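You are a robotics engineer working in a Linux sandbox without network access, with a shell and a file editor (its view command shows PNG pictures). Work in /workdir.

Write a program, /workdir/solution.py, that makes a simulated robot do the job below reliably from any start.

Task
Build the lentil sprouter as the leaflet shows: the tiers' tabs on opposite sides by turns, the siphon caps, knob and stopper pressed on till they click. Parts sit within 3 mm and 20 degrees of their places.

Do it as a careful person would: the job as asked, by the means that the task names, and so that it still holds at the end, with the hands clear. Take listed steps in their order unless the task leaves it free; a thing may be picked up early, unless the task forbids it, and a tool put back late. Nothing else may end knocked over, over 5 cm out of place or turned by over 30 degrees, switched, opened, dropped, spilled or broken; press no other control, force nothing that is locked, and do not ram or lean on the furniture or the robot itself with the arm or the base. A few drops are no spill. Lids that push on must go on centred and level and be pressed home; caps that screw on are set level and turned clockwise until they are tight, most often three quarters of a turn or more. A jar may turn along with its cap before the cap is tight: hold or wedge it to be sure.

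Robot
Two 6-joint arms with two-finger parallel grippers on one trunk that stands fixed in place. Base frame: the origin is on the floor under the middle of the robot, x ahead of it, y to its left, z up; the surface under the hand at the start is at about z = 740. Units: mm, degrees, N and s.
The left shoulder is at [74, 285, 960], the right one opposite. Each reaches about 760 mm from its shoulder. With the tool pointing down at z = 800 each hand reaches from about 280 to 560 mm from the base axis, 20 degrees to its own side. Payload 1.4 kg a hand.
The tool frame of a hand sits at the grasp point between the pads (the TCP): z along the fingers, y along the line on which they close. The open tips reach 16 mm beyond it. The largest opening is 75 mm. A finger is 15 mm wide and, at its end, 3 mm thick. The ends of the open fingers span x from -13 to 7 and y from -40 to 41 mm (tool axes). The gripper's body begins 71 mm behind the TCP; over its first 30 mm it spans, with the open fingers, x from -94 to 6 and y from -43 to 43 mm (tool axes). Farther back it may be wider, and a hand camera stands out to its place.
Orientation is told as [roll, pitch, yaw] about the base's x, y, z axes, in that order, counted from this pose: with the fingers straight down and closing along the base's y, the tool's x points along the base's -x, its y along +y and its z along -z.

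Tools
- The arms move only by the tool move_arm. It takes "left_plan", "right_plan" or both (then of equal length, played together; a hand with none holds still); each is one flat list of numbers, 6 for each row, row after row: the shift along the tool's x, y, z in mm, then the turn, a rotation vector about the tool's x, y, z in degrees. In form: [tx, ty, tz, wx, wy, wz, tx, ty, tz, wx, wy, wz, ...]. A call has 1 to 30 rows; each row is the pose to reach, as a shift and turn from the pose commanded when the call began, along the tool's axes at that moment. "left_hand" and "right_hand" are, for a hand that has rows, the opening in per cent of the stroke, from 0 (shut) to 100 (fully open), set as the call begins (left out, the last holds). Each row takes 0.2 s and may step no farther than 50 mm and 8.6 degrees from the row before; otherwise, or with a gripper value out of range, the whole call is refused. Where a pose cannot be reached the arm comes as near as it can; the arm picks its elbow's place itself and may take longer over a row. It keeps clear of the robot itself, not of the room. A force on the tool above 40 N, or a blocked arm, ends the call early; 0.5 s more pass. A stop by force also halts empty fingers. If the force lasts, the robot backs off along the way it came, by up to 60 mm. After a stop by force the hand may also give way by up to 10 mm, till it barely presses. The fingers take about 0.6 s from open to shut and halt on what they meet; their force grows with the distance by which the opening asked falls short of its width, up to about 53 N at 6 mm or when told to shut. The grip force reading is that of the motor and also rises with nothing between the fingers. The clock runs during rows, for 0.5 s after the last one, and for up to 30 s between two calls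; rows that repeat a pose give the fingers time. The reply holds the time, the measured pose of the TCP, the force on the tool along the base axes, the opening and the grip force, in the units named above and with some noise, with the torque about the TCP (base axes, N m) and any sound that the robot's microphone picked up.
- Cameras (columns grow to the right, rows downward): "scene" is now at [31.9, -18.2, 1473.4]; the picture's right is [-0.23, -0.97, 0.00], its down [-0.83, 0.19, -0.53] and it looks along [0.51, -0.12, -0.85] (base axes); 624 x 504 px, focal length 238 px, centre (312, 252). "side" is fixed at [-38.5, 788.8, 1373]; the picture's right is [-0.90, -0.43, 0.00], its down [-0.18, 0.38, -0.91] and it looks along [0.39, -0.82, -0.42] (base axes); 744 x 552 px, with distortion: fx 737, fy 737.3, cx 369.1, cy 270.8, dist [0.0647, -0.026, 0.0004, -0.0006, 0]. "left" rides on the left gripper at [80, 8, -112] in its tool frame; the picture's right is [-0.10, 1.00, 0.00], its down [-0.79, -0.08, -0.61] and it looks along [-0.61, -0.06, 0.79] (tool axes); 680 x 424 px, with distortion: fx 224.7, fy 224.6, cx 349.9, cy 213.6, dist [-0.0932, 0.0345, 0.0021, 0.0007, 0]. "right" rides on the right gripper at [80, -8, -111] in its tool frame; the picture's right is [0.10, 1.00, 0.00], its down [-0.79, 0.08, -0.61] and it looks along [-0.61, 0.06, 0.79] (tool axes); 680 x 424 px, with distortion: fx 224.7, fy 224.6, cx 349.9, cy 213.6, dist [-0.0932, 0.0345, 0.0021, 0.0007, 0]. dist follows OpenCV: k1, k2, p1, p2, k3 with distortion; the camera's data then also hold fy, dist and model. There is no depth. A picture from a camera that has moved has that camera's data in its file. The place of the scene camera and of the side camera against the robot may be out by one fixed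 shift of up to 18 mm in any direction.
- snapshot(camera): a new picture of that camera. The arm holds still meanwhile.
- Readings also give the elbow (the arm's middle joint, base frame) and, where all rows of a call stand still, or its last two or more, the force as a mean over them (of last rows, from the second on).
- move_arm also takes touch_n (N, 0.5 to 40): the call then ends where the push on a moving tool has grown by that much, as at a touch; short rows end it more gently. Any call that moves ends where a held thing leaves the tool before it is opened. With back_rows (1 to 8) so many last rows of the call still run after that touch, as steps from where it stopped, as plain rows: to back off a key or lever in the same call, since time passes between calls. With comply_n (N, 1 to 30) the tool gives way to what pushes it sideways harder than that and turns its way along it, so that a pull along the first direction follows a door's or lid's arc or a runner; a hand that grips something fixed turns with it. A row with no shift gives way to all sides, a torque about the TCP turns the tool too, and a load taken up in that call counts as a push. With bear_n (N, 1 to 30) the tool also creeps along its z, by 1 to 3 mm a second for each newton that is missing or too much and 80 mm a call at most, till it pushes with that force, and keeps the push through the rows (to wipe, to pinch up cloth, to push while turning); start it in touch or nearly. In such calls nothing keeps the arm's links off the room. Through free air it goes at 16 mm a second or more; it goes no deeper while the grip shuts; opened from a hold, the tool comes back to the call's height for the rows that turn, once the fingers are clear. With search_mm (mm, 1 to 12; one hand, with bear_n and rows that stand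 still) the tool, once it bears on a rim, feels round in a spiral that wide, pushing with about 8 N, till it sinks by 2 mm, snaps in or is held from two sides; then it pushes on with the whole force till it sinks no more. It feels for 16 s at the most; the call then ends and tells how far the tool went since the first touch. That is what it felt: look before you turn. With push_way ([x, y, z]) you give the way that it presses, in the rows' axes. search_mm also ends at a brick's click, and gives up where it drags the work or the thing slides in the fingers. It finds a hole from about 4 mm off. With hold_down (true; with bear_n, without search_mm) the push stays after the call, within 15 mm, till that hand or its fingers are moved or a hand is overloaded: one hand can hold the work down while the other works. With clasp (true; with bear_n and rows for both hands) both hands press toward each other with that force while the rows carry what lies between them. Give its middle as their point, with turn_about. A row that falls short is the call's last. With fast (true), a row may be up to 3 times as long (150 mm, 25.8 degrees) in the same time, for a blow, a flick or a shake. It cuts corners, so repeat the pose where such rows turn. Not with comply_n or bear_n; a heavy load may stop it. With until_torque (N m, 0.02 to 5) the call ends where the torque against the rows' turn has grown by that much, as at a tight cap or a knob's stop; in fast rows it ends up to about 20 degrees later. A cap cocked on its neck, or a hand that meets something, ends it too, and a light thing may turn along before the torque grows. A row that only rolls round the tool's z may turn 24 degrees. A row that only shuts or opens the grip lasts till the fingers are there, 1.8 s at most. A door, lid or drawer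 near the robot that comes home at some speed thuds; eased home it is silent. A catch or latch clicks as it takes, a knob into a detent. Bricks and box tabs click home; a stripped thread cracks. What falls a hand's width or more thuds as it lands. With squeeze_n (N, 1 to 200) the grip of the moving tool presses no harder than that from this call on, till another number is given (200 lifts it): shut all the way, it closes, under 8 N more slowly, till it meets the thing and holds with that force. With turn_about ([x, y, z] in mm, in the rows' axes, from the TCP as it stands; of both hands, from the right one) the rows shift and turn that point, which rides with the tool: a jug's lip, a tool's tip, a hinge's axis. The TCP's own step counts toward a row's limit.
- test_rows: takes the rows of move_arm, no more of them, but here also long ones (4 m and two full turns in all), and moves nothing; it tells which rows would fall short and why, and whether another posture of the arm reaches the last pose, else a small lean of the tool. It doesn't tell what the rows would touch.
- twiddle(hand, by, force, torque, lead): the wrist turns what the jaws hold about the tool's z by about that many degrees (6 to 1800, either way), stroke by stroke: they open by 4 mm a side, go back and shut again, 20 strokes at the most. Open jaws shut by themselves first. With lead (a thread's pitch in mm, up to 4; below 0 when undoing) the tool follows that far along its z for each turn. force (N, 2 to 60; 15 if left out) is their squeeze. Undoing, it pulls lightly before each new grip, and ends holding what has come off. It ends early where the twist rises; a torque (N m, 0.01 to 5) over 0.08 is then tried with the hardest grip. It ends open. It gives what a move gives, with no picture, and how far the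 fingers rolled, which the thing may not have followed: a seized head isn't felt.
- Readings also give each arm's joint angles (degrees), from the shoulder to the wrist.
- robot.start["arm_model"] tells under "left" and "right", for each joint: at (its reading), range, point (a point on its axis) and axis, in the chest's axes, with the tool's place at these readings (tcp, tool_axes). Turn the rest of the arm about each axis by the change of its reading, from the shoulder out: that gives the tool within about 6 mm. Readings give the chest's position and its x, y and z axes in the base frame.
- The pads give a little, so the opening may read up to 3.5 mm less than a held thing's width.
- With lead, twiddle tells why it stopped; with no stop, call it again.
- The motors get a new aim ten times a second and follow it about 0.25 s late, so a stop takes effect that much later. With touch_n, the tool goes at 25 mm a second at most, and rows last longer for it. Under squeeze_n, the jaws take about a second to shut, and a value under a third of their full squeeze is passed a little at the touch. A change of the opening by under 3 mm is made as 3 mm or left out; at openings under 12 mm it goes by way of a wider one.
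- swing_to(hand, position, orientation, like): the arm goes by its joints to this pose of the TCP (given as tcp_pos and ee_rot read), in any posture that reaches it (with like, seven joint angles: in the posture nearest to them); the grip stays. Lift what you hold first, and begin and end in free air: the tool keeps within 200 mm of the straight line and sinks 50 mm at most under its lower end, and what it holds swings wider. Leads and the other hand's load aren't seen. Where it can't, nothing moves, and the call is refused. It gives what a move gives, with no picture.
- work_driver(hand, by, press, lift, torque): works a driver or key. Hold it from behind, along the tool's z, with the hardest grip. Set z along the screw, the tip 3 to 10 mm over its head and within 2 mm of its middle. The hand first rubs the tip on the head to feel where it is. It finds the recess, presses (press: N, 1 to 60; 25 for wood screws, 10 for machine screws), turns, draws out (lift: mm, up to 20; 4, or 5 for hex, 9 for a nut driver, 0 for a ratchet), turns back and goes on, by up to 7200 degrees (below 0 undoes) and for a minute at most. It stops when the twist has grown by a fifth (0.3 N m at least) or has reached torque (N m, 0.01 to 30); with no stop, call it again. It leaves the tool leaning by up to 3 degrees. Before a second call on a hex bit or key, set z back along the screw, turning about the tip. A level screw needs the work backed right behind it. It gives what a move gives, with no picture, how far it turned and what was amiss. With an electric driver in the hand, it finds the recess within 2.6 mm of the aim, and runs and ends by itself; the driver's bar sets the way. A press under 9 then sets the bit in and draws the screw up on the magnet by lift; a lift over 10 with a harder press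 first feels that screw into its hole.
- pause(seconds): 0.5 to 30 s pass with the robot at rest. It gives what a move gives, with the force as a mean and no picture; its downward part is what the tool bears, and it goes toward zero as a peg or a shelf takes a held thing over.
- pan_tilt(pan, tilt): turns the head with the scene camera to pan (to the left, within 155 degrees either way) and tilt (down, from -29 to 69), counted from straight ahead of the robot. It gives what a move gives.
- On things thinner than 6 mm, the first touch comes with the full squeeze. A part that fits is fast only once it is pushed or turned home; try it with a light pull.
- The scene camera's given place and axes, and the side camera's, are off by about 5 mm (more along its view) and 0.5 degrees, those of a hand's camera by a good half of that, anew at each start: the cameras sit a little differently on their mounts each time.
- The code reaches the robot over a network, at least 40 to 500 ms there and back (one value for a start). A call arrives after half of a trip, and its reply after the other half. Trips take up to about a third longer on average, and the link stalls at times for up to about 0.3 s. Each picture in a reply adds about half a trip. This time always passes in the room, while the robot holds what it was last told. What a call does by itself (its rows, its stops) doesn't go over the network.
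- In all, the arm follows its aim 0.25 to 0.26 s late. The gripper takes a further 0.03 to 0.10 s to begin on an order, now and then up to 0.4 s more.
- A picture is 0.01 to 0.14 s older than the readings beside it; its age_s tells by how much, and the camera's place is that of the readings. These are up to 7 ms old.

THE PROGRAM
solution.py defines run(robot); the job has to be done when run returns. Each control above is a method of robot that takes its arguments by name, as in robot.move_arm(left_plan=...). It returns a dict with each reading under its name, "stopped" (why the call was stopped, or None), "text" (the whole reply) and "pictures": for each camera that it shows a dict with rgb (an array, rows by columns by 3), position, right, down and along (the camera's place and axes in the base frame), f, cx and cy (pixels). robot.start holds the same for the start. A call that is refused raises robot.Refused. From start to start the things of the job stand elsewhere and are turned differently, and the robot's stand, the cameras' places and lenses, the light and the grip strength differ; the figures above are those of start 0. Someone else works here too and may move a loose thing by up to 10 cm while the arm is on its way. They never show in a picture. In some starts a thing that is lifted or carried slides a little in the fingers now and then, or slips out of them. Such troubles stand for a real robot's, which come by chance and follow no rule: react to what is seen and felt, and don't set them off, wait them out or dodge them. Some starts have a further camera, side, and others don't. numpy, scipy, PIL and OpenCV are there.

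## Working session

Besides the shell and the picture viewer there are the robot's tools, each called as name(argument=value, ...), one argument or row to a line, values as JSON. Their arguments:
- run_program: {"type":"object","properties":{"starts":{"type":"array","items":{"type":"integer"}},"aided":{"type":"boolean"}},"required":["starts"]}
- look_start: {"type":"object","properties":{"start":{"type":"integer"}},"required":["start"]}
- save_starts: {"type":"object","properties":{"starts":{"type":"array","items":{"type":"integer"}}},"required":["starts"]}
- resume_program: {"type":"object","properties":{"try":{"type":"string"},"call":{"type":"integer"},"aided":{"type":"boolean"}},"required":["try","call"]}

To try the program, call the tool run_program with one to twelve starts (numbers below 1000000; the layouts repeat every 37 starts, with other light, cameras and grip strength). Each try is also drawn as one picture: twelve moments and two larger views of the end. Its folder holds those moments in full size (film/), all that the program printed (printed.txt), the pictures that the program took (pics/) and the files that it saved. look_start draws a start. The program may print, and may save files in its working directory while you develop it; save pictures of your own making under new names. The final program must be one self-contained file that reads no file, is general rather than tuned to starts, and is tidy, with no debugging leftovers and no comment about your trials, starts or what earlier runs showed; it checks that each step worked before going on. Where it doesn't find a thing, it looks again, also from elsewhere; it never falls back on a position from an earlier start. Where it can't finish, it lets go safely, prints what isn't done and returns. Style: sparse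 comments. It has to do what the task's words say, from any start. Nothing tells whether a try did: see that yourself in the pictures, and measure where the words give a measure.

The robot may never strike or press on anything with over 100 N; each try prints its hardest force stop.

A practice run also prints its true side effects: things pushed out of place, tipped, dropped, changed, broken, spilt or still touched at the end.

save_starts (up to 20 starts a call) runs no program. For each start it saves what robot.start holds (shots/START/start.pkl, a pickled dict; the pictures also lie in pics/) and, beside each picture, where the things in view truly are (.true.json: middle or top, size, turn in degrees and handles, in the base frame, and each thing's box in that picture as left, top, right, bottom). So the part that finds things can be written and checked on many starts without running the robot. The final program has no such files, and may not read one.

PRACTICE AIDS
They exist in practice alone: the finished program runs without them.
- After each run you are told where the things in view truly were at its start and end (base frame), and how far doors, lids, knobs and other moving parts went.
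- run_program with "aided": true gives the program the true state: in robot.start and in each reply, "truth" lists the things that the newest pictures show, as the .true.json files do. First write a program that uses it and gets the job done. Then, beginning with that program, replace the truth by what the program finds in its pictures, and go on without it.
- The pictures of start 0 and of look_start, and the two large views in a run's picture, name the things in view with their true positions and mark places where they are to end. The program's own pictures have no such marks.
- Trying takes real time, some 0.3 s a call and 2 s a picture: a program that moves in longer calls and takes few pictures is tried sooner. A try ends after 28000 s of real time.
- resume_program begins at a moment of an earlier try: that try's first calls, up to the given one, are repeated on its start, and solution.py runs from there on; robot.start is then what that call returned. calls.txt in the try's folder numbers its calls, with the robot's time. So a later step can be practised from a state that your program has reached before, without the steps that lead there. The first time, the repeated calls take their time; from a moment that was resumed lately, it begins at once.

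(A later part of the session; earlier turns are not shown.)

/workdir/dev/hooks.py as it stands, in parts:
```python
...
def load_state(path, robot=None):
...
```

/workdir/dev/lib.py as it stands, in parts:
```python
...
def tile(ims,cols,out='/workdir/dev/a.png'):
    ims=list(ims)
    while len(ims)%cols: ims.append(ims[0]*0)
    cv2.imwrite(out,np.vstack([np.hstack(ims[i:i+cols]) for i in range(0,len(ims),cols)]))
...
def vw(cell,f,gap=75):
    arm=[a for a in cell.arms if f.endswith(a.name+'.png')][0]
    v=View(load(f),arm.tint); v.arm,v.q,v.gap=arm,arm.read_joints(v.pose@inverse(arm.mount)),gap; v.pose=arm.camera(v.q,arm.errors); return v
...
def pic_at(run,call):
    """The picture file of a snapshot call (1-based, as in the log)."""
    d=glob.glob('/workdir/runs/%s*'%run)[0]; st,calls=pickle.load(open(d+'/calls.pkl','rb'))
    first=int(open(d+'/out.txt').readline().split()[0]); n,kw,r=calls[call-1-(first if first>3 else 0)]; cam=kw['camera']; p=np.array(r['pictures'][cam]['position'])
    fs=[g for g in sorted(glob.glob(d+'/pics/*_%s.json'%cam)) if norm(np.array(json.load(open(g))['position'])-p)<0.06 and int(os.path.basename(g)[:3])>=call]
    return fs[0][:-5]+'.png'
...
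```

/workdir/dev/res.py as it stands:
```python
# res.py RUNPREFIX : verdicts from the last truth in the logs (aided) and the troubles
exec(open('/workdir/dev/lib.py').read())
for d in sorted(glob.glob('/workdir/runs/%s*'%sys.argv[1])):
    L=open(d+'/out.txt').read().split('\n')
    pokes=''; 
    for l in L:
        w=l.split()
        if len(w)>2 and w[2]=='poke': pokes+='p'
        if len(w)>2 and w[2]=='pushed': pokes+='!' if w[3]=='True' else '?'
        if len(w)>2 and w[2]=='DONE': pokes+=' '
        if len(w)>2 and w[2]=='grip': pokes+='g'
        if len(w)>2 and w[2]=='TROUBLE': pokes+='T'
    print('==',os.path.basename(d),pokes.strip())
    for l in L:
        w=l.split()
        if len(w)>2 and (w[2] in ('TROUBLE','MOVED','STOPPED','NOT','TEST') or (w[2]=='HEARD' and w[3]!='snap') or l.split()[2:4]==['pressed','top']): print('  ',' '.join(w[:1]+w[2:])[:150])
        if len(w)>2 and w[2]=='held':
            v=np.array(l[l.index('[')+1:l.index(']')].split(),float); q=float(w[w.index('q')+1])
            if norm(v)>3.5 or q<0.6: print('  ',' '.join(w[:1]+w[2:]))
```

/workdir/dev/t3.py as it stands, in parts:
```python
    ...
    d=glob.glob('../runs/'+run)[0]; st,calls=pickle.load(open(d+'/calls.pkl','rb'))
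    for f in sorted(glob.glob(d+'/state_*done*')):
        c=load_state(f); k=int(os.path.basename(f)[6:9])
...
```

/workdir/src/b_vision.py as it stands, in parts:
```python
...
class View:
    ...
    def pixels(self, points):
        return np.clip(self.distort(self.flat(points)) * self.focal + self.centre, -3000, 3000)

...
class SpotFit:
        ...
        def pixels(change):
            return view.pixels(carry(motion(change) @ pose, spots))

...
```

```bash
cd /workdir/dev; python res.py 027; grep -n -E "TROUBLE|poke|entry|held|grip |choose|TRUTH|nested|straighten|pushed|DONE" ../runs/027_start4/out.txt | sed -n '1,200p' | cut -c1-190 | awk 'NR>38' | head -120
```

```text
== 027_start4 gp gp! gp gp! gpgp ggppppppppppppTgppppppppppppTTgppppppppppppTgppppppppppppTgppppppppppppT
   180 held orange tier Fit shown 0.83 q 0.83 [ 3.9 -1.28 -0.87] [-1.85 -3.35]
   326 TROUBLE the siphon cap does not go in
   418 TROUBLE the siphon cap does not go in
   425 STOPPED stopped in row 2 (right hand): the held thing left the tool; the commanded pose is now the measured one
   425 TROUBLE the siphon cap slipped out of the fingers
   569 TROUBLE the siphon cap does not go in
   663 TROUBLE the siphon cap does not go in
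   757 TROUBLE the siphon cap does not go in
== 027_start7 gTTTgp gp! gp TTTTggpp! gTgTgp gTgp! gp gp! gp!
   26 MOVED [('bowl', array([-60.9 , 11.02, 0.01]))] GONE [] of 8
   42 TROUBLE the green tier slipped out of the fingers
   157 TROUBLE the green tier is not to be found
   284 TROUBLE the green tier is not to be found
   419 TROUBLE neither hand can take the siphon cap
   423 TROUBLE neither hand can take the siphon cap
   427 TROUBLE neither hand can take the siphon cap
   431 TROUBLE neither hand can take the siphon cap
   495 held siphon cap Fit shown 0.29 q 0.52 [ 0.2 -0.06 0.11] []
   526 TROUBLE there is no free way for the hand
   552 TROUBLE there is no free way for the hand
   603 TROUBLE there is no free way for the hand
   659 held lid Fit shown 0.93 q 0.28 [-0.21 0.56 -3.11] [-1.34 -0.31]
459:151  247.3 pushed True [  1.05   0.1  -20.39]
463:154  250.7 straighten [-1.49 -0.58 -0.  ] [-0.21 -0.39  0.21]
466:157  254.7 TRUTH yellow sprouting tier [ 612.83 -224.    841.  ] yaw 89.0 tilt 0 [820.0, 862.0]
467:157  254.7 TRUTH siphon cap [ 614. -249.  805.] yaw -134.0 tilt 0 [794.0, 816.0]
468:157  254.7 TRUTH siphon cap [ 613. -200.  841.] yaw -166.0 tilt 0 [830.0, 852.0]
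469:157  254.7 TRUTH siphon cap [ 545. -318.  749.] yaw 149.0 tilt 89 [740.0, 758.0]
470:157  254.7 DONE pressing a cap into the yellow tier
476:160  258.5 choose right orange tier 43 merit 236 of 331, cost 120 lean 50 [ 20.97  62.94  66.13  11.4   60.5  -31.69] [ 18.85  56.53  50.35  38.17 124.99  32.2 ]
485:169  271.2 grip orange tier [-0.34 -0.28 -0.11  0.03 -0.4  -0.35]
496:180  289.2   held orange tier Fit shown 0.83 q 0.83 [ 3.9  -1.28 -0.87] [-1.85 -3.35]
502:185  297.6 poke [0. 0. 0.] [ 0.31 -0.17 -5.38]
506:188  300.9 straighten [ 0.24  1.26 -0.  ] [ 0.49  0.65 -0.38]
515:193  308.3 nested [ 0.29 -0.01  0.34] tilt [-0.18  0.51] q 0.93 yaw -69.7 of -91.0
516:194  308.3 TRUTH sprouter catch bowl [ 614. -224.  765.] yaw -89.0 tilt 0 [740.0, 790.0]
517:194  308.3 TRUTH yellow sprouting tier [ 612.83 -225.    841.  ] yaw 89.0 tilt 0 [820.0, 862.0]
518:194  308.3 TRUTH orange sprouting tier [ 613.09 -224.79  877.  ] yaw -67.0 tilt 0 [856.0, 898.0]
519:194  308.3 choose right orange tier 103 merit 248 of 463, cost 0 lean 30 [  4.71  49.28  55.91  50.14 101.43  16.38] [  7.68  49.7   54.31  57.95 111.62  39.31]
538:203  321.1 grip orange tier [-0.36 -0.43  0.02  0.14  0.08  0.4 ]
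546:207  325.5   held orange tier Fit shown 0.84 q 0.92 [-0.42 -0.51 -0.07] [ 0.13 -0.08]
551:211  332.3 poke [0. 0. 0.] [ 1.22 -0.92 -6.56]
553:212  333.4 straighten [ 0.23  1.81 -0.  ] [-0.31 -0.37  0.1 ]
562:217  341.1 nested [-0.03  0.06  0.24] tilt [-0.03  1.06] q 0.95 yaw -91.7 of -91.0
563:218  341.1 TRUTH sprouter catch bowl [ 614. -224.  765.] yaw -89.0 tilt 0 [740.0, 790.0]
564:218  341.1 TRUTH yellow sprouting tier [ 612.83 -226.    841.  ] yaw 89.0 tilt 0 [820.0, 862.0]
565:218  341.1 TRUTH orange sprouting tier [ 613.48 -225.01  877.  ] yaw -87.0 tilt 0 [856.0, 898.0]
566:218  341.1 DONE stacking the orange tier
582:224  350.8 choose right siphon cap 4 merit 209 of 424, cost -0 lean 42 [  4.57  44.19 104.83  -1.3  113.94  25.5 ] [ 42.03  61.66  71.71  66.11 114.88 -59.76]
597:233  364.3 grip siphon cap [-0.21  0.    1.42 -0.   -0.34 -0.02]
608:242  383.3 TRUTH siphon cap [ 614. -249.  805.] yaw -134.0 tilt 0 [794.0, 816.0]
609:242  383.3 TRUTH siphon cap [ 614. -202.  841.] yaw -167.0 tilt 0 [830.0, 852.0]
610:242  383.3 TRUTH siphon cap [ 405. -125.  753.] yaw 104.0 tilt 161 [739.0, 766.0]
613:245  387.9 TRUTH siphon cap [ 614. -249.  805.] yaw -134.0 tilt 0 [794.0, 816.0]
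614:245  387.9 TRUTH siphon cap [ 614. -202.  841.] yaw -167.0 tilt 0 [830.0, 852.0]
615:245  387.9 TRUTH siphon cap [ 404. -122.  751.] yaw 105.0 tilt 180 [740.0, 762.0]
622:248  393.6 choose right siphon cap 284 merit 232 of 359, cost -0 lean 35 [ 17.18  44.08  96.32  45.97  55.   -99.23] [  8.61  49.32  58.39  44.21 106.14  20.67]
636:257  408.4 grip siphon cap [ 0.65  0.11  0.34  0.01 -0.17 -0.14]
643:262  420.0   held siphon cap Fit shown 0.26 q 1.00 [ 0.14 -0.09 -0.54] []
645:262  420.0 entry [0.01 0.27 0.  ]
651:267  428.0 poke [0. 0. 0.] [ 1.56 -0.02  0.11]
657:272  434.9 poke [-1.  0.  0.] [ 0.41 -0.6  -0.11]
663:277  442.0 poke [-1.  1.  0.] [-0.06  1.01  0.18]
670:283  451.1 poke [-2.  -0.5  0. ] [ 2.9  -1.22 -1.53]
676:288  458.2 poke [-2.  -0.5  0. ] [-1.92 -0.66 -0.34]
683:294  467.2 poke [ 0.  -2.5  0. ] [ 2.15 -3.67 -0.81]
689:299  473.6 poke [-1.5  2.   0. ] [-1.53  1.44 -0.3 ]
695:304  480.3 poke [ 0.  -2.5  0. ] [ 0.05 -2.46  0.08]
701:309  487.5 poke [1.5 2.5 0. ] [3.62 1.31 0.06]
707:314  494.5 poke [1.  2.5 0. ] [ 1.79  2.17 -0.08]
713:319  501.8 poke [-0.5  3.5  0. ] [ 0.71  2.52 -0.01]
720:325  511.5 poke [-2.5 -2.5  0. ] [ 1.42 -2.44 -0.95]
722:326  512.6 TROUBLE the siphon cap does not go in 
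723:327  512.6 TRUTH siphon cap [ 614. -249.  805.] yaw -134.0 tilt 0 [794.0, 816.0]
724:327  512.6 TRUTH siphon cap [ 615. -202.  841.] yaw -167.0 tilt 0 [830.0, 852.0]
725:327  512.6 TRUTH siphon cap [ 614. -253.  903.] yaw -29.0 tilt 179 [892.0, 914.0]
735:335  526.9 TRUTH siphon cap [ 614. -249.  805.] yaw -134.0 tilt 0 [794.0, 816.0]
736:335  526.9 TRUTH siphon cap [ 615. -202.  841.] yaw -167.0 tilt 0 [830.0, 852.0]
737:335  526.9 TRUTH siphon cap [ 408. -122.  751.] yaw 3.0 tilt 179 [740.0, 762.0]
746:341  535.1 choose right siphon cap 287 merit 217 of 345, cost -0 lean 50 [ 20.98  30.58 141.9  -37.36  74.27 -17.11] [ 15.39  54.13  53.85  49.87 134.38  52.03]
759:350  548.1 grip siphon cap [ 0.24  0.2   1.66  0.03 -0.11 -0.07]
765:354  555.9   held siphon cap Fit shown 0.26 q 1.00 [ 0.09 -0.1  -1.45] []
767:354  555.9 entry None
774:360  567.0 poke [0. 0. 0.] [ 4.42 -5.54 -1.15]
781:366  577.2 poke [0. 0. 0.] [ 5.1  -4.09 -1.64]
786:370  583.6 poke [0. 0. 0.] [ 1.23 -0.18 -0.61]
792:375  590.7 poke [-1.  0.  0.] [ 0.01 -1.46 -0.37]
799:381  601.2 poke [-1.  1.  0.] [ 3.79 -3.09 -1.65]
806:387  611.5 poke [-1.  1.  0.] [ 4.18 -3.59 -1.87]
812:392  619.1 poke [-1.  1.  0.] [-0.66 -0.32 -0.41]
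818:397  626.6 poke [-0.5  2.   0. ] [ 0.22  1.16 -0.74]
824:402  633.9 poke [-2.5  1.   0. ] [-3.22  0.19 -0.77]
831:408  643.8 poke [-1.5  2.   0. ] [ 3.62 -1.76 -1.8 ]
836:412  649.7 poke [-1.5  2.   0. ] [-0.99  1.56 -0.59]
842:417  656.9 poke [2. 2. 0.] [ 3.8   0.31 -0.61]
844:418  658.0 TROUBLE the siphon cap does not go in 
845:419  658.0 TRUTH siphon cap [ 614. -250.  805.] yaw -134.0 tilt 0 [794.0, 816.0]
846:419  658.0 TRUTH siphon cap [ 615. -202.  841.] yaw -166.0 tilt 0 [830.0, 852.0]
847:419  658.0 TRUTH siphon cap [ 619. -249.  905.] yaw -90.0 tilt 180 [894.0, 916.0]
853:425  670.8   play right 2 {} -> [ 417.97 -138.94  784.92] err [ 0.91 -0.08 -0.19 -0.08 -0.2   0.08] F [ 0.  -0.7  1.6] gap 0.0 stopped in row 2 (right hand): the held thing left the tool
854:425  670.8 STOPPED stopped in row 2 (right hand): the held thing left the tool; the commanded pose is now the measured one
855:425  670.8 TROUBLE the siphon cap slipped out of the fingers 
856:426  670.8 TRUTH siphon cap [ 614. -250.  805.] yaw -134.0 tilt 0 [794.0, 816.0]
857:426  670.8 TRUTH siphon cap [ 615. -202.  841.] yaw -166.0 tilt 0 [830.0, 852.0]
858:426  670.8 TRUTH siphon cap [ 402. -127.  751.] yaw 1.0 tilt 180 [740.0, 762.0]
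983:489  767.5 choose right siphon cap 270 merit 232 of 299, cost 0 lean 35 [ 23.18  25.93 132.88  -3.01 112.09  32.56] [  8.54  50.14  56.98  44.86 106.18  20.87]
1003:499  782.0 grip siphon cap [-0.52  0.19  0.45 -0.    0.16  0.22]
1009:503  788.1   held siphon cap Fit shown 0.25 q 1.00 [ 0.15 -0.06  0.72] []
1011:503  788.1 entry [0.   0.28 0.  ]
1018:509  798.3 poke [0. 0. 0.] [ 3.47 -0.31 -1.21]
1024:514  805.4 poke [0. 0. 0.] [1.17 0.43 0.28]
1031:520  814.6 poke [-0.5 -0.5  0. ] [ 3.14 -0.63 -0.91]
1038:526  823.8 poke [-0.5 -0.5  0. ] [ 3.47 -1.43 -1.18]
1044:531  830.2 poke [-0.5 -0.5  0. ] [ 0.35 -0.19 -0.31]
1050:536  837.0 poke [-1.5  0.5  0. ] [ 0.31  0.06 -0.79]
1056:541  844.1 poke [-2.  0.  0.] [-0.57  0.71 -0.78]
1063:547  853.4 poke [-1.5 -1.5  0. ] [ 3.2  -2.97 -1.4 ]
1069:552  860.4 poke [-1.5 -1.5  0. ] [-0.91 -1.56 -0.27]
1076:558  870.0 poke [-2.5  0.5  0. ] [ 0.02 -0.08 -0.07]
1082:563  876.6 poke [-2.5  0.5  0. ] [-1.1   0.79 -0.72]
1088:568  883.9 poke [0.5 3.  0. ] [1.47 2.9  0.03]
1090:569  885.0 TROUBLE the siphon cap does not go in 
1091:570  885.0 TRUTH siphon cap [ 615. -250.  805.] yaw -133.0 tilt 0 [794.0, 816.0]
1092:570  885.0 TRUTH siphon cap [ 616. -202.  841.] yaw -166.0 tilt 0 [830.0, 852.0]
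1093:570  885.0 TRUTH siphon cap [ 618. -248.  903.] yaw -1.0 tilt 180 [892.0, 914.0]
1104:578  899.2 TRUTH siphon cap [ 615. -250.  805.] yaw -133.0 tilt 0 [794.0, 816.0]
1105:578  899.2 TRUTH siphon cap [ 616. -202.  841.] yaw -166.0 tilt 0 [830.0, 852.0]
1106:578  899.2 TRUTH siphon cap [ 406. -126.  751.] yaw -39.0 tilt 180 [740.0, 762.0]
1109:581  903.9 TRUTH siphon cap [ 615. -250.  805.] yaw -133.0 tilt 0 [794.0, 816.0]
1110:581  903.9 TRUTH siphon cap [ 616. -202.  841.] yaw -166.0 tilt 0 [830.0, 852.0]
1111:581  903.9 TRUTH siphon cap [ 406. -126.  751.] yaw -39.0 tilt 180 [740.0, 762.0]
1118:584  910.1 choose right siphon cap 286 merit 217 of 285, cost -0 lean 50 [ 10.24  44.47 102.06  37.68  39.95 -95.07] [ 15.09  53.13  55.84  47.04 133.46  49.33]
1131:593  925.1 grip siphon cap [-0.08  0.07  0.84 -0.19 -0.09 -0.23]
1138:598  937.8   held siphon cap Fit shown 0.26 q 1.00 [ 0.08 -0.09 -1.06] []
1140:598  937.8 entry None
1148:605  950.9 poke [0. 0. 0.] [ 5.97 -4.41 -1.15]
1153:609  957.3 poke [0. 0. 0.] [ 1.47 -0.49  0.4 ]
1160:615  967.4 poke [-1.  0.  0.] [ 4.65 -3.78 -1.56]
1166:620  974.9 poke [-1.  0.  0.] [-0.68 -1.47 -0.14]
1173:626  985.2 poke [-0.5  1.   0. ] [ 5.58 -2.2  -1.26]
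1179:631  992.6 poke [-0.5  1.   0. ] [0.59 0.09 0.17]
1185:636  999.6 poke [-1.  1.  0.] [ 1.3  -1.22 -0.37]
```

View /workdir/runs/027_start4/film.png

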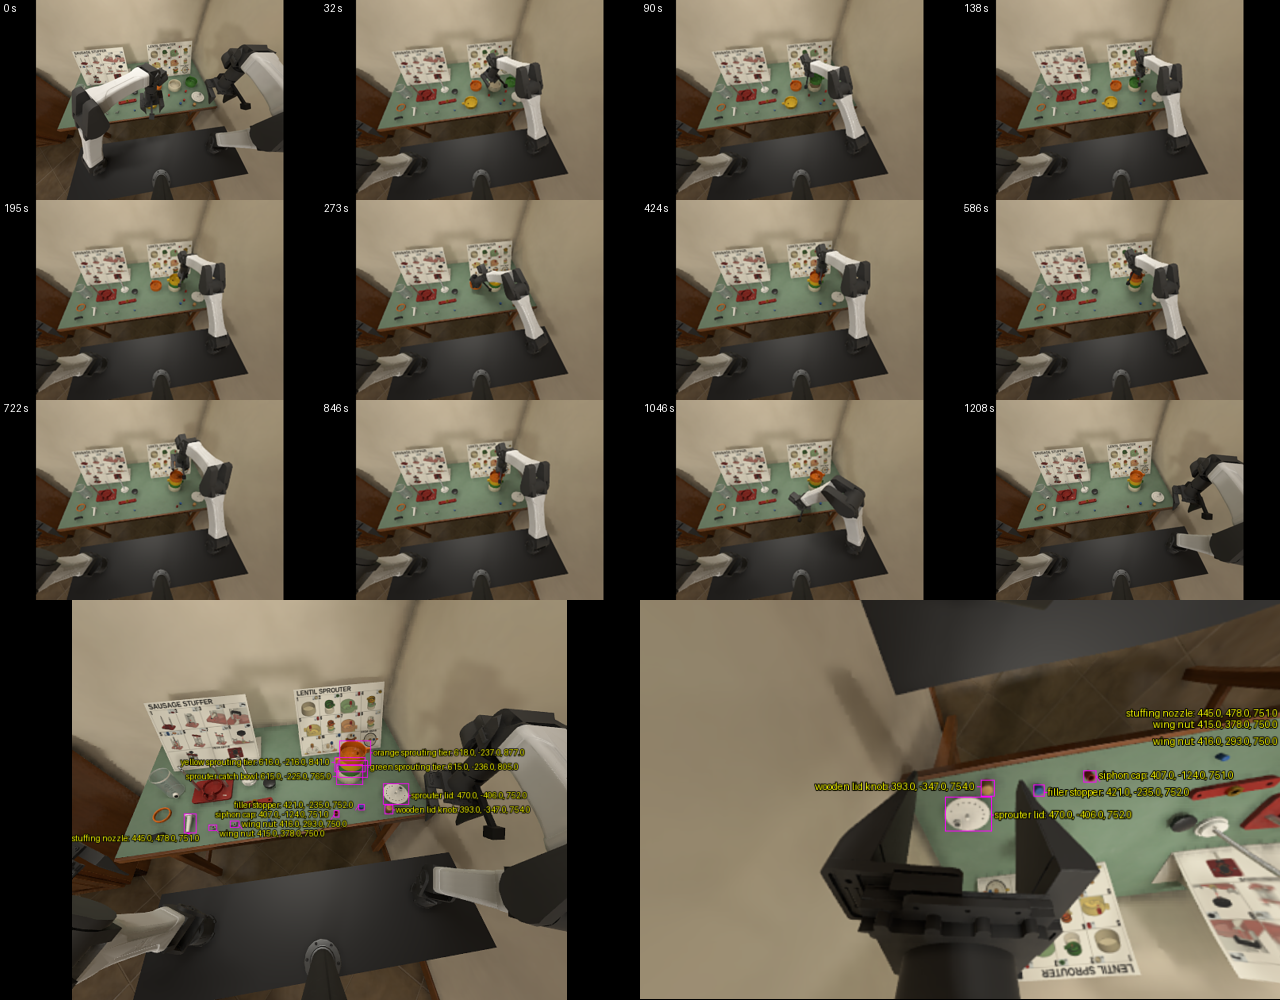

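```bash
cd /workdir/dev; grep -E " end |posture|find siphon" ../runs/027_start4/out.txt | cut -c1-170 | head -30; sed -n 567,582p ../runs/027_start4/out.txt | cut -c1-200; echo; grep -E " end " ../runs/02[57]_start[0-3,5-9]/out.txt | cut -c1-170
```

```text
 23   36.5   find siphon cap 1.00 0.06 [ 541.09 -163.43  740.  ]
 23   36.5   posture siphon cap [ 468.59 -285.93  740.  ] standing 0.10 lying 0.40 94.0
 23   36.5   find siphon cap 0.99 0.10 [ 468.59 -285.93  740.  ]
 23   36.5   posture siphon cap [ 558.59 -330.93  740.  ] standing 0.61 lying 0.05 146.0
 23   36.5   find siphon cap 0.98 0.05 [ 558.59 -330.93  740.  ]
 23   36.5   posture siphon cap [546.09 136.57 740.  ] standing 0.64 lying 0.59 83.0
 23   36.5   find siphon cap 0.52 0.59 [546.09 136.57 740.  ]
 23   36.5   posture siphon cap [536.09 174.07 740.  ] standing 0.74 lying 0.56 14.999999999999998
 23   36.5   find siphon cap 0.51 0.56 [536.09 174.07 740.  ]
 23   36.5   posture siphon cap [ 468.59 -285.93  740.  ] standing 0.10 lying 0.40 94.0
 23   36.5   find siphon cap 0.99 0.10 [ 468.59 -285.93  740.  ]
 23   36.5   posture siphon cap [ 558.59 -330.93  740.  ] standing 0.61 lying 0.05 146.0
 23   36.5   find siphon cap 0.98 0.05 [ 558.59 -330.93  740.  ]
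 23   36.5   posture siphon cap [546.09 136.57 740.  ] standing 0.64 lying 0.59 83.0
 23   36.5   find siphon cap 0.52 0.59 [546.09 136.57 740.  ]
 23   36.5   posture siphon cap [536.09 174.07 740.  ] standing 0.74 lying 0.56 14.999999999999998
 23   36.5   find siphon cap 0.51 0.56 [536.09 174.07 740.  ]
 23   36.5   posture siphon cap [ 468.59 -285.93  740.  ] standing 0.10 lying 0.40 94.0
 23   36.5   find siphon cap 0.99 0.10 [ 468.59 -285.93  740.  ]
 23   36.5   posture siphon cap [546.09 136.57 740.  ] standing 0.64 lying 0.59 83.0
 23   36.5   find siphon cap 0.52 0.59 [546.09 136.57 740.  ]
 23   36.5   posture siphon cap [536.09 174.07 740.  ] standing 0.74 lying 0.56 14.999999999999998
 23   36.5   find siphon cap 0.51 0.56 [536.09 174.07 740.  ]
 23   36.5   posture stopper [441.09 136.57 740.  ] standing 0.82 lying 0.71 -4.0
221  346.5     end [ 560.72 -327.66  749.06] facing 0.70 width 13.6 ratio 0.27
224  350.8     end [ 560.68 -327.67  749.04] facing 0.82 width 12.4 ratio 0.28
456  716.0   posture siphon cap [ 418.42 -205.18  740.  ] standing 0.53 lying 0.74 101.0
456  716.0   find siphon cap 0.66 0.53 [ 418.42 -205.18  740.  ]
456  716.0   posture siphon cap [540.92 137.32 740.  ] standing 0.62 lying 0.58 14.999999999999998
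456  716.0   find siphon cap 0.62 0.58 [540.92 137.32 740.  ]
219  341.1 travel right [ 527.67 -325.87  827.26] [ -1.66  28.24 113.28   1.79  90.31  -3.91] cost 421 49
220  346.5   play right 13 {} -> [ 527.94 -325.86  825.82] err [ 0.62  0.05  1.29  0.15  0.05 -0.31] F [-0.4 -0.1 -0.1] gap 23.8 None None []
221  346.5     sight bowl         d 279 shown 0.57 q 0.92 [-0.4  -1.55  0.38]
221  346.5     sight lid          d 176 shown 0.45 q 1.00 [ 1.12  0.06 -1.26]
221  346.5     sight siphon cap   d 207 shown 1.00 q 1.00 [ 0.67 -0.08 -1.11]
221  346.5   look right 3 wobble [-0.17  0.62 -1.04 -0.03  0.13 -0.07] miss [-1.2   0.89 -2.07 -0.03 -0.09  0.22  0.15 -0.38  0.43]
221  346.5     end [ 560.72 -327.66  749.06] facing 0.70 width 13.6 ratio 0.27
222  346.5 travel right [ 505.46 -265.94  860.77] [ 14.14  29.06  99.88  32.31 124.11  50.29] cost 130 17
223  350.8   play right 11 {} -> [ 506.58 -267.36  859.45] err [-0.46 -0.03  2.25 -0.61  0.14 -0.3 ] F [-1.4  0.1 -0.1] gap 23.8 None None []
224  350.8     sight bowl         d 270 shown 0.60 q 0.99 [-1.07  1.53  1.38]
224  350.8     sight lid          d 300 shown 1.00 q 1.00 [-0.09  0.44  0.11]
224  350.8     sight siphon cap   d 267 shown 1.00 q 1.00 [-0.93  1.27  0.26]
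224  350.8     sight knob         d 234 shown 1.00 q 1.00 [0.08 1.67 0.84]
224  350.8   look right 4 wobble [-0.2  -0.08  0.68 -0.02 -0.07  0.01] miss [-0.14  0.64 -0.81 -0.22 -0.05  0.26 -0.24  0.13 -1.31  0.76  0.59 -0.73]
224  350.8     end [ 560.68 -327.67  749.04] facing 0.82 width 12.4 ratio 0.28
224  350.8 choose right siphon cap 4 merit 209 of 424, cost -0 lean 42 [  4.57  44.19 104.83  -1.3  113.94  25.5 ] [ 42.03  61.66  71.71  66.11 114.88 -59.76]

../runs/025_start0/out.txt:123  168.7     end [ 410.61 -148.66  749.14] facing -0.72 width 14.2 ratio 0.29
../runs/025_start0/out.txt:349  457.1     end [ 455.83 -105.22  749.03] facing -0.73 width 14.1 ratio 0.13
../runs/025_start0/out.txt:372  494.5     end [ 390.93 -167.52  748.99] facing 0.70 width 13.7 ratio 0.45
../runs/025_start0/out.txt:376  501.0     end [ 391.16 -167.44  748.92] facing 0.70 width 13.9 ratio 0.54
../runs/025_start0/out.txt:381  515.0     end [ 390.88 -167.49  748.97] facing -0.75 width 14.8 ratio 0.08
../runs/025_start1/out.txt:127  150.8     end [386.96 147.45 748.79] facing -0.71 width 14.1 ratio 0.51
../runs/025_start1/out.txt:197  247.6 NOT ADMITTED left hand would fall short: row 4, 5 (row 4: joint 6 at its end (1 is at the shoulder); short by 29.0 mm and 142.0 degr
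../runs/025_start1/out.txt:198  247.6 NOT ADMITTED left hand would fall short: row 4, 5, 6, 7, 8, 9 (row 4: joint 6 at its end (1 is at the shoulder); short by 29.0 mm an
../runs/025_start1/out.txt:199  247.6 NOT ADMITTED left hand would fall short: row 7, 8, 9 (row 7: joint 6 at its end (1 is at the shoulder); short by 16.0 mm and 170.0 d
../runs/025_start1/out.txt:200  247.6 NOT ADMITTED left hand would fall short: row 4, 5, 6, 7, 8, 9 (row 4: joint 6 at its end (1 is at the shoulder); short by 29.0 mm an
../runs/025_start1/out.txt:201  247.6 NOT ADMITTED left hand would fall short: row 4, 5, 6, 7, 8, 9 (row 4: joint 6 at its end (1 is at the shoulder); short by 30.0 mm an
../runs/025_start1/out.txt:204  250.0 NOT ADMITTED left hand would fall short: row 4, 5 (row 4: joint 6 at its end (1 is at the shoulder); short by 25.0 mm and 169.0 degr
../runs/025_start1/out.txt:205  250.0 NOT ADMITTED left hand would fall short: row 4, 5, 6, 7, 8, 9 (row 4: joint 6 at its end (1 is at the shoulder); short by 24.0 mm an
../runs/025_start1/out.txt:206  250.0 NOT ADMITTED left hand would fall short: row 8, 9 (row 8: joint 6 at its end (1 is at the shoulder); short by 14.0 mm and 174.0 degr
../runs/025_start1/out.txt:207  250.0 NOT ADMITTED left hand would fall short: row 4, 5, 6, 7, 8, 9 (row 4: joint 6 at its end (1 is at the shoulder); short by 24.0 mm an
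../runs/025_start1/out.txt:210  252.4 NOT ADMITTED left hand would fall short: row 4, 5 (row 4: joint 6 at its end (1 is at the shoulder); short by 28.0 mm and 147.0 degr
../runs/025_start1/out.txt:211  252.4 NOT ADMITTED left hand would fall short: row 8, 9 (row 8: joint 6 at its end (1 is at the shoulder); short by 15.0 mm and 150.0 degr
../runs/025_start1/out.txt:212  252.4 NOT ADMITTED left hand would fall short: row 4, 5, 6, 7, 8, 9 (row 4: joint 6 at its end (1 is at the shoulder); short by 27.0 mm an
../runs/025_start1/out.txt:213  252.4 NOT ADMITTED left hand would fall short: row 4, 5, 6, 7, 8, 9 (row 4: joint 6 at its end (1 is at the shoulder); short by 26.0 mm an
../runs/025_start1/out.txt:214  252.4 NOT ADMITTED left hand would fall short: row 8, 9 (row 8: joint 6 at its end (1 is at the shoulder); short by 17.0 mm and 150.0 degr
../runs/025_start1/out.txt:269  317.8     end [410.6   80.1  748.64] facing -0.75 width 15.3 ratio 0.41
../runs/025_start1/out.txt:443  527.8 NOT ADMITTED left hand would fall short: row 4 (row 4: joint 4 at its end (1 is at the shoulder); short by 28.0 mm and 3.0 degrees; 
../runs/025_start1/out.txt:444  527.8 NOT ADMITTED left hand would fall short: row 8 (row 8: joint 4 at its end (1 is at the shoulder); short by 36.0 mm and 4.0 degrees; 
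../runs/025_start1/out.txt:445  527.8 NOT ADMITTED left hand would fall short: row 8 (row 8: joint 4 at its end (1 is at the shoulder); short by 43.0 mm and 6.0 degrees; 
../runs/025_start1/out.txt:446  527.8 NOT ADMITTED left hand would fall short: row 8 (row 8: joint 4 at its end (1 is at the shoulder); short by 45.0 mm and 7.0 degrees; 
../runs/025_start1/out.txt:447  527.8 NOT ADMITTED left hand would fall short: row 3, 4, 5, 6, 7, 8 (row 3: joint 4 at its end (1 is at the shoulder); short by 10.0 mm an
../runs/025_start1/out.txt:449  527.8 NOT ADMITTED left hand would fall short: row 4 (row 4: joint 4 at its end (1 is at the shoulder); short by 28.0 mm and 3.0 degrees; 
../runs/025_start1/out.txt:450  527.8 NOT ADMITTED left hand would fall short: row 8 (row 8: joint 4 at its end (1 is at the shoulder); short by 36.0 mm and 4.0 degrees; 
../runs/025_start1/out.txt:451  527.8 NOT ADMITTED left hand would fall short: row 8 (row 8: joint 4 at its end (1 is at the shoulder); short by 43.0 mm and 6.0 degrees; 
../runs/025_start1/out.txt:452  527.8 NOT ADMITTED left hand would fall short: row 8 (row 8: joint 4 at its end (1 is at the shoulder); short by 45.0 mm and 7.0 degrees; 
../runs/025_start1/out.txt:453  527.8 NOT ADMITTED left hand would fall short: row 3, 4, 5, 6, 7, 8 (row 3: joint 4 at its end (1 is at the shoulder); short by 10.0 mm an
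../runs/025_start2/out.txt: 93  127.3 NOT ADMITTED right hand would fall short: row 8, 9, 10, 11, 12, 13 (row 8: joint 4 at its end (1 is at the shoulder); short by 43.0 
../runs/025_start2/out.txt: 94  127.3 NOT ADMITTED right hand would fall short: row 8, 9, 10, 11, 12, 13 (row 8: joint 4 at its end (1 is at the shoulder); short by 48.0 
../runs/025_start2/out.txt: 95  127.3 NOT ADMITTED right hand would fall short: row 8, 9 (row 8: joint 4 at its end (1 is at the shoulder); short by 56.0 mm and 291.0 deg
../runs/025_start2/out.txt: 96  127.3 NOT ADMITTED right hand would fall short: row 7, 8, 9 (row 7: joint 4 at its end (1 is at the shoulder); short by 25.0 mm and 320.0 
../runs/025_start2/out.txt: 97  127.3 NOT ADMITTED right hand would fall short: row 7, 8, 9 (row 7: joint 4 at its end (1 is at the shoulder); short by 31.0 mm and 315.0 
../runs/025_start2/out.txt:169  222.7     end [ 457.02 -166.32  749.01] facing -0.71 width 14.5 ratio 0.04
../runs/025_start2/out.txt:193  258.6     end [426.44 -41.56 748.98] facing 0.78 width 15.7 ratio 0.31
../runs/025_start2/out.txt:306  402.2     end [ 448.14 -238.41  749.1 ] facing -0.71 width 14.6 ratio 0.11
../runs/025_start2/out.txt:331  442.1     end [425.56  13.93 748.98] facing 0.73 width 14.8 ratio 0.36
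../runs/025_start5/out.txt: 95  139.8 NOT ADMITTED right hand would fall short: row 7, 8, 9 (row 7: joint 6 at its end (1 is at the shoulder); short by 17.0 mm and 162.0 
../runs/025_start5/out.txt: 96  139.8 NOT ADMITTED right hand would fall short: row 4, 5, 6, 7, 8, 9 (row 4: joint 6 at its end (1 is at the shoulder); short by 36.0 mm a
../runs/025_start5/out.txt: 97  139.8 NOT ADMITTED right hand would fall short: row 8, 9 (row 8: joint 6 at its end (1 is at the shoulder); short by 35.0 mm and 139.0 deg
../runs/025_start5/out.txt: 98  139.8 NOT ADMITTED right hand would fall short: row 4, 5 (row 4: joint 6 at its end (1 is at the shoulder); short by 35.0 mm and 139.0 deg
../runs/025_start5/out.txt:139  198.4     end [ 319.85 -197.31  748.93] facing 0.65 width 13.0 ratio 0.10
../runs/025_start5/out.txt:174  252.2 NOT ADMITTED right hand would fall short: row 4, 5, 6, 7, 8, 9 (row 4: joint 6 at its end (1 is at the shoulder); short by 43.0 mm a
../runs/025_start5/out.txt:175  252.2 NOT ADMITTED right hand would fall short: row 8, 9 (row 8: joint 6 at its end (1 is at the shoulder); short by 22.0 mm and 180.0 deg
../runs/025_start5/out.txt:176  252.2 NOT ADMITTED right hand would fall short: row 8, 9 (row 8: joint 6 at its end (1 is at the shoulder); short by 42.0 mm and 178.0 deg
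../runs/025_start5/out.txt:177  252.2 NOT ADMITTED right hand would fall short: row 4, 5 (row 4: joint 6 at its end (1 is at the shoulder); short by 43.0 mm and 178.0 deg
../runs/025_start5/out.txt:179  252.2 NOT ADMITTED right hand would fall short: row 4, 5, 6, 7, 8, 9 (row 4: joint 6 at its end (1 is at the shoulder); short by 16.0 mm a
../runs/025_start5/out.txt:180  252.2 NOT ADMITTED right hand would fall short: row 8, 9 (row 8: joint 6 at its end (1 is at the shoulder); short by 9.0 mm and 140.0 degr
../runs/025_start5/out.txt:181  252.2 NOT ADMITTED right hand would fall short: row 8, 9 (row 8: joint 6 at its end (1 is at the shoulder); short by 17.0 mm and 138.0 deg
../runs/025_start5/out.txt:182  252.2 NOT ADMITTED right hand would fall short: row 4, 5 (row 4: joint 6 at its end (1 is at the shoulder); short by 16.0 mm and 138.0 deg
../runs/025_start5/out.txt:251  353.6     end [384.26 -78.97 749.23] facing -0.74 width 14.5 ratio 0.33
../runs/027_start7/out.txt:419  549.9     end [569.4   51.39 749.04] facing -0.75 width 15.5 ratio 0.52
../runs/027_start7/out.txt:423  552.3     end [570.12  51.97 749.01] facing 0.69 width 12.4 ratio 0.54
../runs/027_start7/out.txt:427  555.0     end [569.84  52.04 749.01] facing 0.47 width 9.5 ratio 0.63
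../runs/027_start7/out.txt:431  557.9     end [569.87  51.8  748.98] facing 0.77 width 12.1 ratio 0.47
../runs/027_start7/out.txt:436  566.5     end [569.66  51.81 749.05] facing -0.57 width 10.1 ratio 0.12
../runs/027_start7/out.txt:594  807.4     end [400.42 111.05 748.97] facing 0.63 width 13.0 ratio 0.60
```

```bash
cd /workdir/dev; cat > e1.py <<'E'
exec(open('lib.py').read())
import re
ims=[]
for d in sorted(glob.glob('../runs/02[57]_*')):
    run=os.path.basename(d)
    for l in open(d+'/out.txt'):
        w=l.split()
        if len(w)>2 and w[2]=='end':
            k=int(w[0]); f=pic_at(run,k); p=np.array(l[l.index('[')+1:l.index(']')].split(),float)
            sts=[s for s in sorted(glob.glob(d+'/state_*')) if int(os.path.basename(s)[6:9])<=k]
            c=load_state(sts[-1]); v=vw(c,f)
            u=v.pixels(p); raw=cv2.imread(f); im=cv2.getRectSubPix(raw,(40,40),(float(u[0]),float(u[1])))[::-1,::-1]
            im=cv2.resize(np.clip(im*1.6,0,255).astype('uint8'),None,fx=5,fy=5,interpolation=cv2.INTER_CUBIC)
            cv2.putText(im,'%s %d %s'%(run[1:3]+run[9:],k,w[-1]),(3,14),0,.5,(255,255,255)); ims.append(im)
tile(ims,6)
E
python e1.py
```

```text
(no output)
```

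View /workdir/dev/a.png

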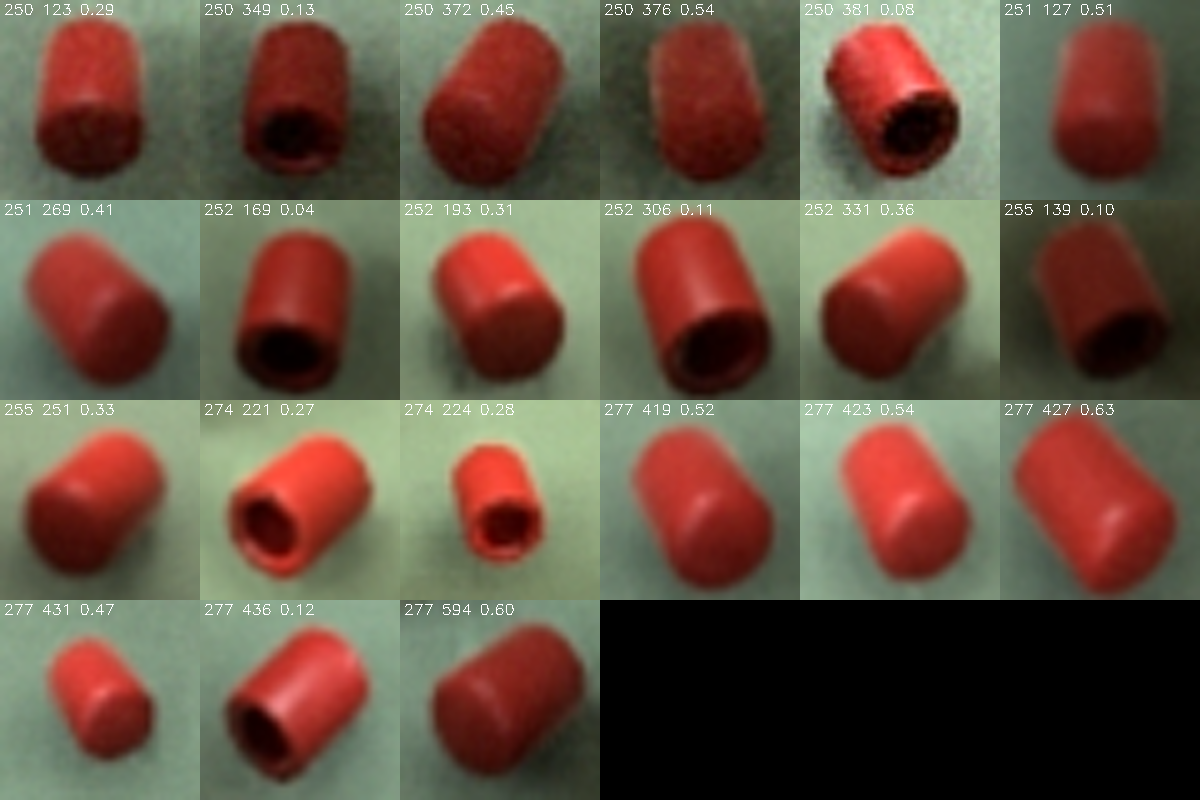

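```bash
cd /workdir/dev; awk '$1>=34 && $1<=75' ../runs/027_start7/out.txt | grep -v " sight " | cut -c1-230 | head -70
```

```text
 34   51.8   play left 11 {'left_hand': 32.0} -> [668.17 101.23 816.12] err [1.7  0.57 1.17 0.37 0.25 0.39] F [-2.   1.  -0.3] gap 24.1 None None []
 35   51.8   look left 1 wobble [ 0.55 -0.63  0.64  0.04  0.1   0.06] miss [ 0.03  0.13 -0.17]
 36   53.3   play left 2 {'touch_n': 5.0} -> [668.49 100.19 805.63] err [-1.59 -0.57 -1.76  0.13 -0.17  0.44] F [0.4 0.1 0.2] gap 24.1 None None []
 37   54.2   play left 1 {'touch_n': 5.0} -> [667.91 100.8  802.38] err [ 0.9   0.25  0.27 -0.08 -0.   -0.45] F [-1.2  1.1 -0.3] gap 24.1 None None []
 38   54.2   look left 1 wobble [ 0.19 -0.38  0.33  0.03  0.04  0.03] miss [ 0.03  0.06 -0.08]
 39   56.3   play left 5 {'touch_n': 5.0} -> [668.62 101.38 777.49] err [ 0.13  0.65  0.81 -0.25  0.23 -0.37] F [-2.8  0.7  0.9] gap 24.1 None None []
 41   58.4   play left 4 {'left_hand': 0.0} -> [669.05  99.83 778.36] err [-0.55 -1.34  0.01  0.13 -0.1  -0.07] F [-1.5  1.2  0.4] gap 3.1 None None []
 41   58.4 grip green tier [-0.81  0.   -0.37  0.26 -0.1  -0.35]
 42   60.3   play left 6 {} -> [667.06 101.21 812.05] err [ 5.46  1.98  3.37 -0.33  0.61  0.27] F [ 0.8  0.  -0.8] gap 1.4 None None []
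 42   60.3 TROUBLE the green tier slipped out of the fingers 
 43   60.3 TRUTH green sprouting tier [680.6   62.58 776.  ] yaw 20.0 tilt 2 [753.0, 799.0]
 44   60.3 travel left [501.32 162.78 854.85] [-17.92  60.12  42.78  78.92  91.83  24.45] cost 241 33
 45   64.8   play left 16 {'left_hand': 100.0} -> [503.34 161.73 856.67] err [-2.11  0.58 -1.69 -0.72 -0.71 -0.04] F [ 2.7 -0.5 -0.1] gap 74.8 None None []
 46   64.8   look left 5 wobble [ 0.27  0.42  0.29 -0.05  0.02 -0.03] miss [-0.08  0.1  -0.28 -1.    1.48 14.71 -5.8  -2.11 13.49  0.1  -0.13  0.03  0.05  0.01 -0.01]
 47   64.8 travel left [507.38 184.07 854.85] [-10.43  60.24  42.58  79.02  91.7  -28.06] cost 77 17
 48   69.0   play left 14 {'left_hand': 100.0} -> [506.12 184.76 854.75] err [1.05 1.02 0.13 0.03 0.09 0.74] F [-2.3 -0.3 -0.6] gap 74.8 None None []
 49   69.0   look left 5 wobble [-0.45  0.4   0.26 -0.09 -0.14  0.07] miss [-0.19 -0.27 -0.08 -0.01  0.1  -0.06  0.72  0.1  -0.54 -0.93 -0.16  1.99  3.33  2.14 -3.66]
 50   69.0 travel left [651.86 118.17 846.15] [-11.46  67.52  35.87  44.02 113.45  26.31] cost 216 17
 51   73.8   play left 17 {'left_hand': 100.0} -> [652.02 120.6  847.76] err [ 0.14  1.67 -2.38 -0.28  0.28 -1.03] F [0.  0.3 0.4] gap 74.8 None None []
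 52   73.8   look left 1 wobble [-0.04 -0.54 -0.25  0.09 -0.03  0.05] miss [ 0.59  0.54 -0.8 ]
 53   73.8 travel left [644.77  96.53 846.15] [-21.35  67.24  36.31  43.77  70.41 -30.11] cost 85 17
 54   78.0   play left 14 {'left_hand': 100.0} -> [644.79  95.12 842.77] err [ 2.4  -1.26  2.51  0.69 -0.18  0.81] F [ 2.3 -0.1 -0.2] gap 74.8 None None []
 56   78.0 travel left [475.91   4.41 844.34] [-33.11  65.1   34.39  72.75  89.07 -19.62] cost 225 17
 57   81.3   play left 10 {'left_hand': 100.0} -> [478.6    3.33 846.99] err [-3.31 -0.44 -2.17 -0.36 -0.4  -0.79] F [-2.3  2.1 -0.5] gap 74.8 None None []
 58   81.3   look left 3 wobble [ 0.73  0.07  0.17 -0.    0.25 -0.05] miss [-0.3   0.02  0.03  2.37 -4.64  6.9  -0.84  2.55 -7.52]
 59   81.3 travel left [498.01  34.82 821.1 ] [-30.93  56.18  56.96  57.59  75.35 -57.88] cost 83 17
 60   84.8   play left 10 {'left_hand': 100.0} -> [495.4   33.73 818.69] err [3.42 0.23 1.35 0.2  0.59 0.74] F [ 1.2 -0.5 -0.9] gap 74.8 None None []
 61   84.8   look left 6 wobble [-0.11 -0.42 -1.05  0.11 -0.16  0.13] miss [-3.78  0.21 -2.92  0.57  0.04 -0.29  0.01 -0.25  5.86  0.45 -0.93  1.58  0.9  -0.81  0.97  0.25  1.86 -4.41]
 62   84.8 travel left [433.24 144.92 880.69] [-25.88  50.25  57.62  82.5   86.92  28.6 ] cost 229 17
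 63   90.3   play left 20 {'left_hand': 100.0} -> [433.77 144.05 881.87] err [-0.8  -0.08 -1.28 -0.45 -0.2  -0.96] F [-2.2  0.9 -1.1] gap 74.8 None None []
 64   90.3   look left 7 wobble [ 0.53  0.78  0.32 -0.27  0.14  0.05] miss [-0.06  0.31 -0.35  0.19  0.38 -0.46  0.33 -0.55 -0.18 -0.92 -0.19 10.98 -0.31 -0.71  1.49 -0.55 -0.07  0.65  0.02  0.17  1.39]
 65   90.3 travel left [396.24 169.83 915.08] [-25.67  36.29  73.86  79.9   86.33  32.21] cost 73 17
 66   92.3   play left 3 {'left_hand': 100.0} -> [395.77 170.09 913.46] err [ 0.15 -0.24  1.63  0.27  0.06  0.08] F [ 2.2 -1.1 -0.2] gap 74.8 None None []
 67   92.3   look left 7 wobble [ 0.51 -0.    0.92 -0.19  0.1  -0.05] miss [ 0.13  0.21  0.36 -0.26 -0.09  0.02 -0.24  0.54 -0.82  0.91  0.78 19.6  -0.07 -0.71  4.89 -0.6  -0.12 -0.32  0.58  1.23  5.9 ]
 68   92.3 travel left [488.19 235.88 917.66] [ -6.27  37.75  67.62  66.85  88.99 -17.01] cost 163 17
 69   96.9   play left 16 {'left_hand': 100.0} -> [487.9  236.76 918.95] err [-0.04  0.87 -1.35 -0.13  0.24  0.69] F [-1.7  0.1 -0.5] gap 74.8 None None []
 70   96.9   look left 6 wobble [-0.13 -0.13 -0.17  0.07 -0.13  0.04] miss [-0.17 -0.24  0.14 -0.04  0.18 -0.23  0.73  0.14 -0.58 -5.43 -2.11  8.24 -3.46 -3.28  4.71  4.08  2.47 -4.37]
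 71   96.9 travel left [383.22  42.52 880.69] [-27.92  42.82  70.6   73.3  100.68 -62.45] cost 272 17
 72  100.2   play left 9 {'left_hand': 100.0} -> [386.29  41.04 881.26] err [-1.57 -2.91 -0.93  0.38 -0.35  0.08] F [-2.3  1.1 -0.3] gap 74.8 None None []
 73  100.2   look left 8 wobble [ 0.73  1.38  0.61 -0.29  0.   -0.15] miss [-1.15  0.26 -1.06 -0.36 -0.02 -0.72  0.3  -0.37 -0.24 -1.83  1.95  7.98 -0.2  -0.23 11.14  1.64 -1.43  9.3   0.12 -0.31  1.1   0.63 -0.23 -2.76]
 73  100.2   find green tier 0.83 0.00 [687.    49.83 740.  ]
 74  100.2 travel left [656.79  61.88 838.48] [-20.02  70.93  31.65  39.27  91.95  -2.13] cost 338 17
 75  105.2   play left 17 {} -> [654.03  61.88 838.12] err [ 2.25 -0.98 -1.37 -0.1   0.59 -0.93] F [-3.4  0.7  0.5] gap 74.8 None None []
```

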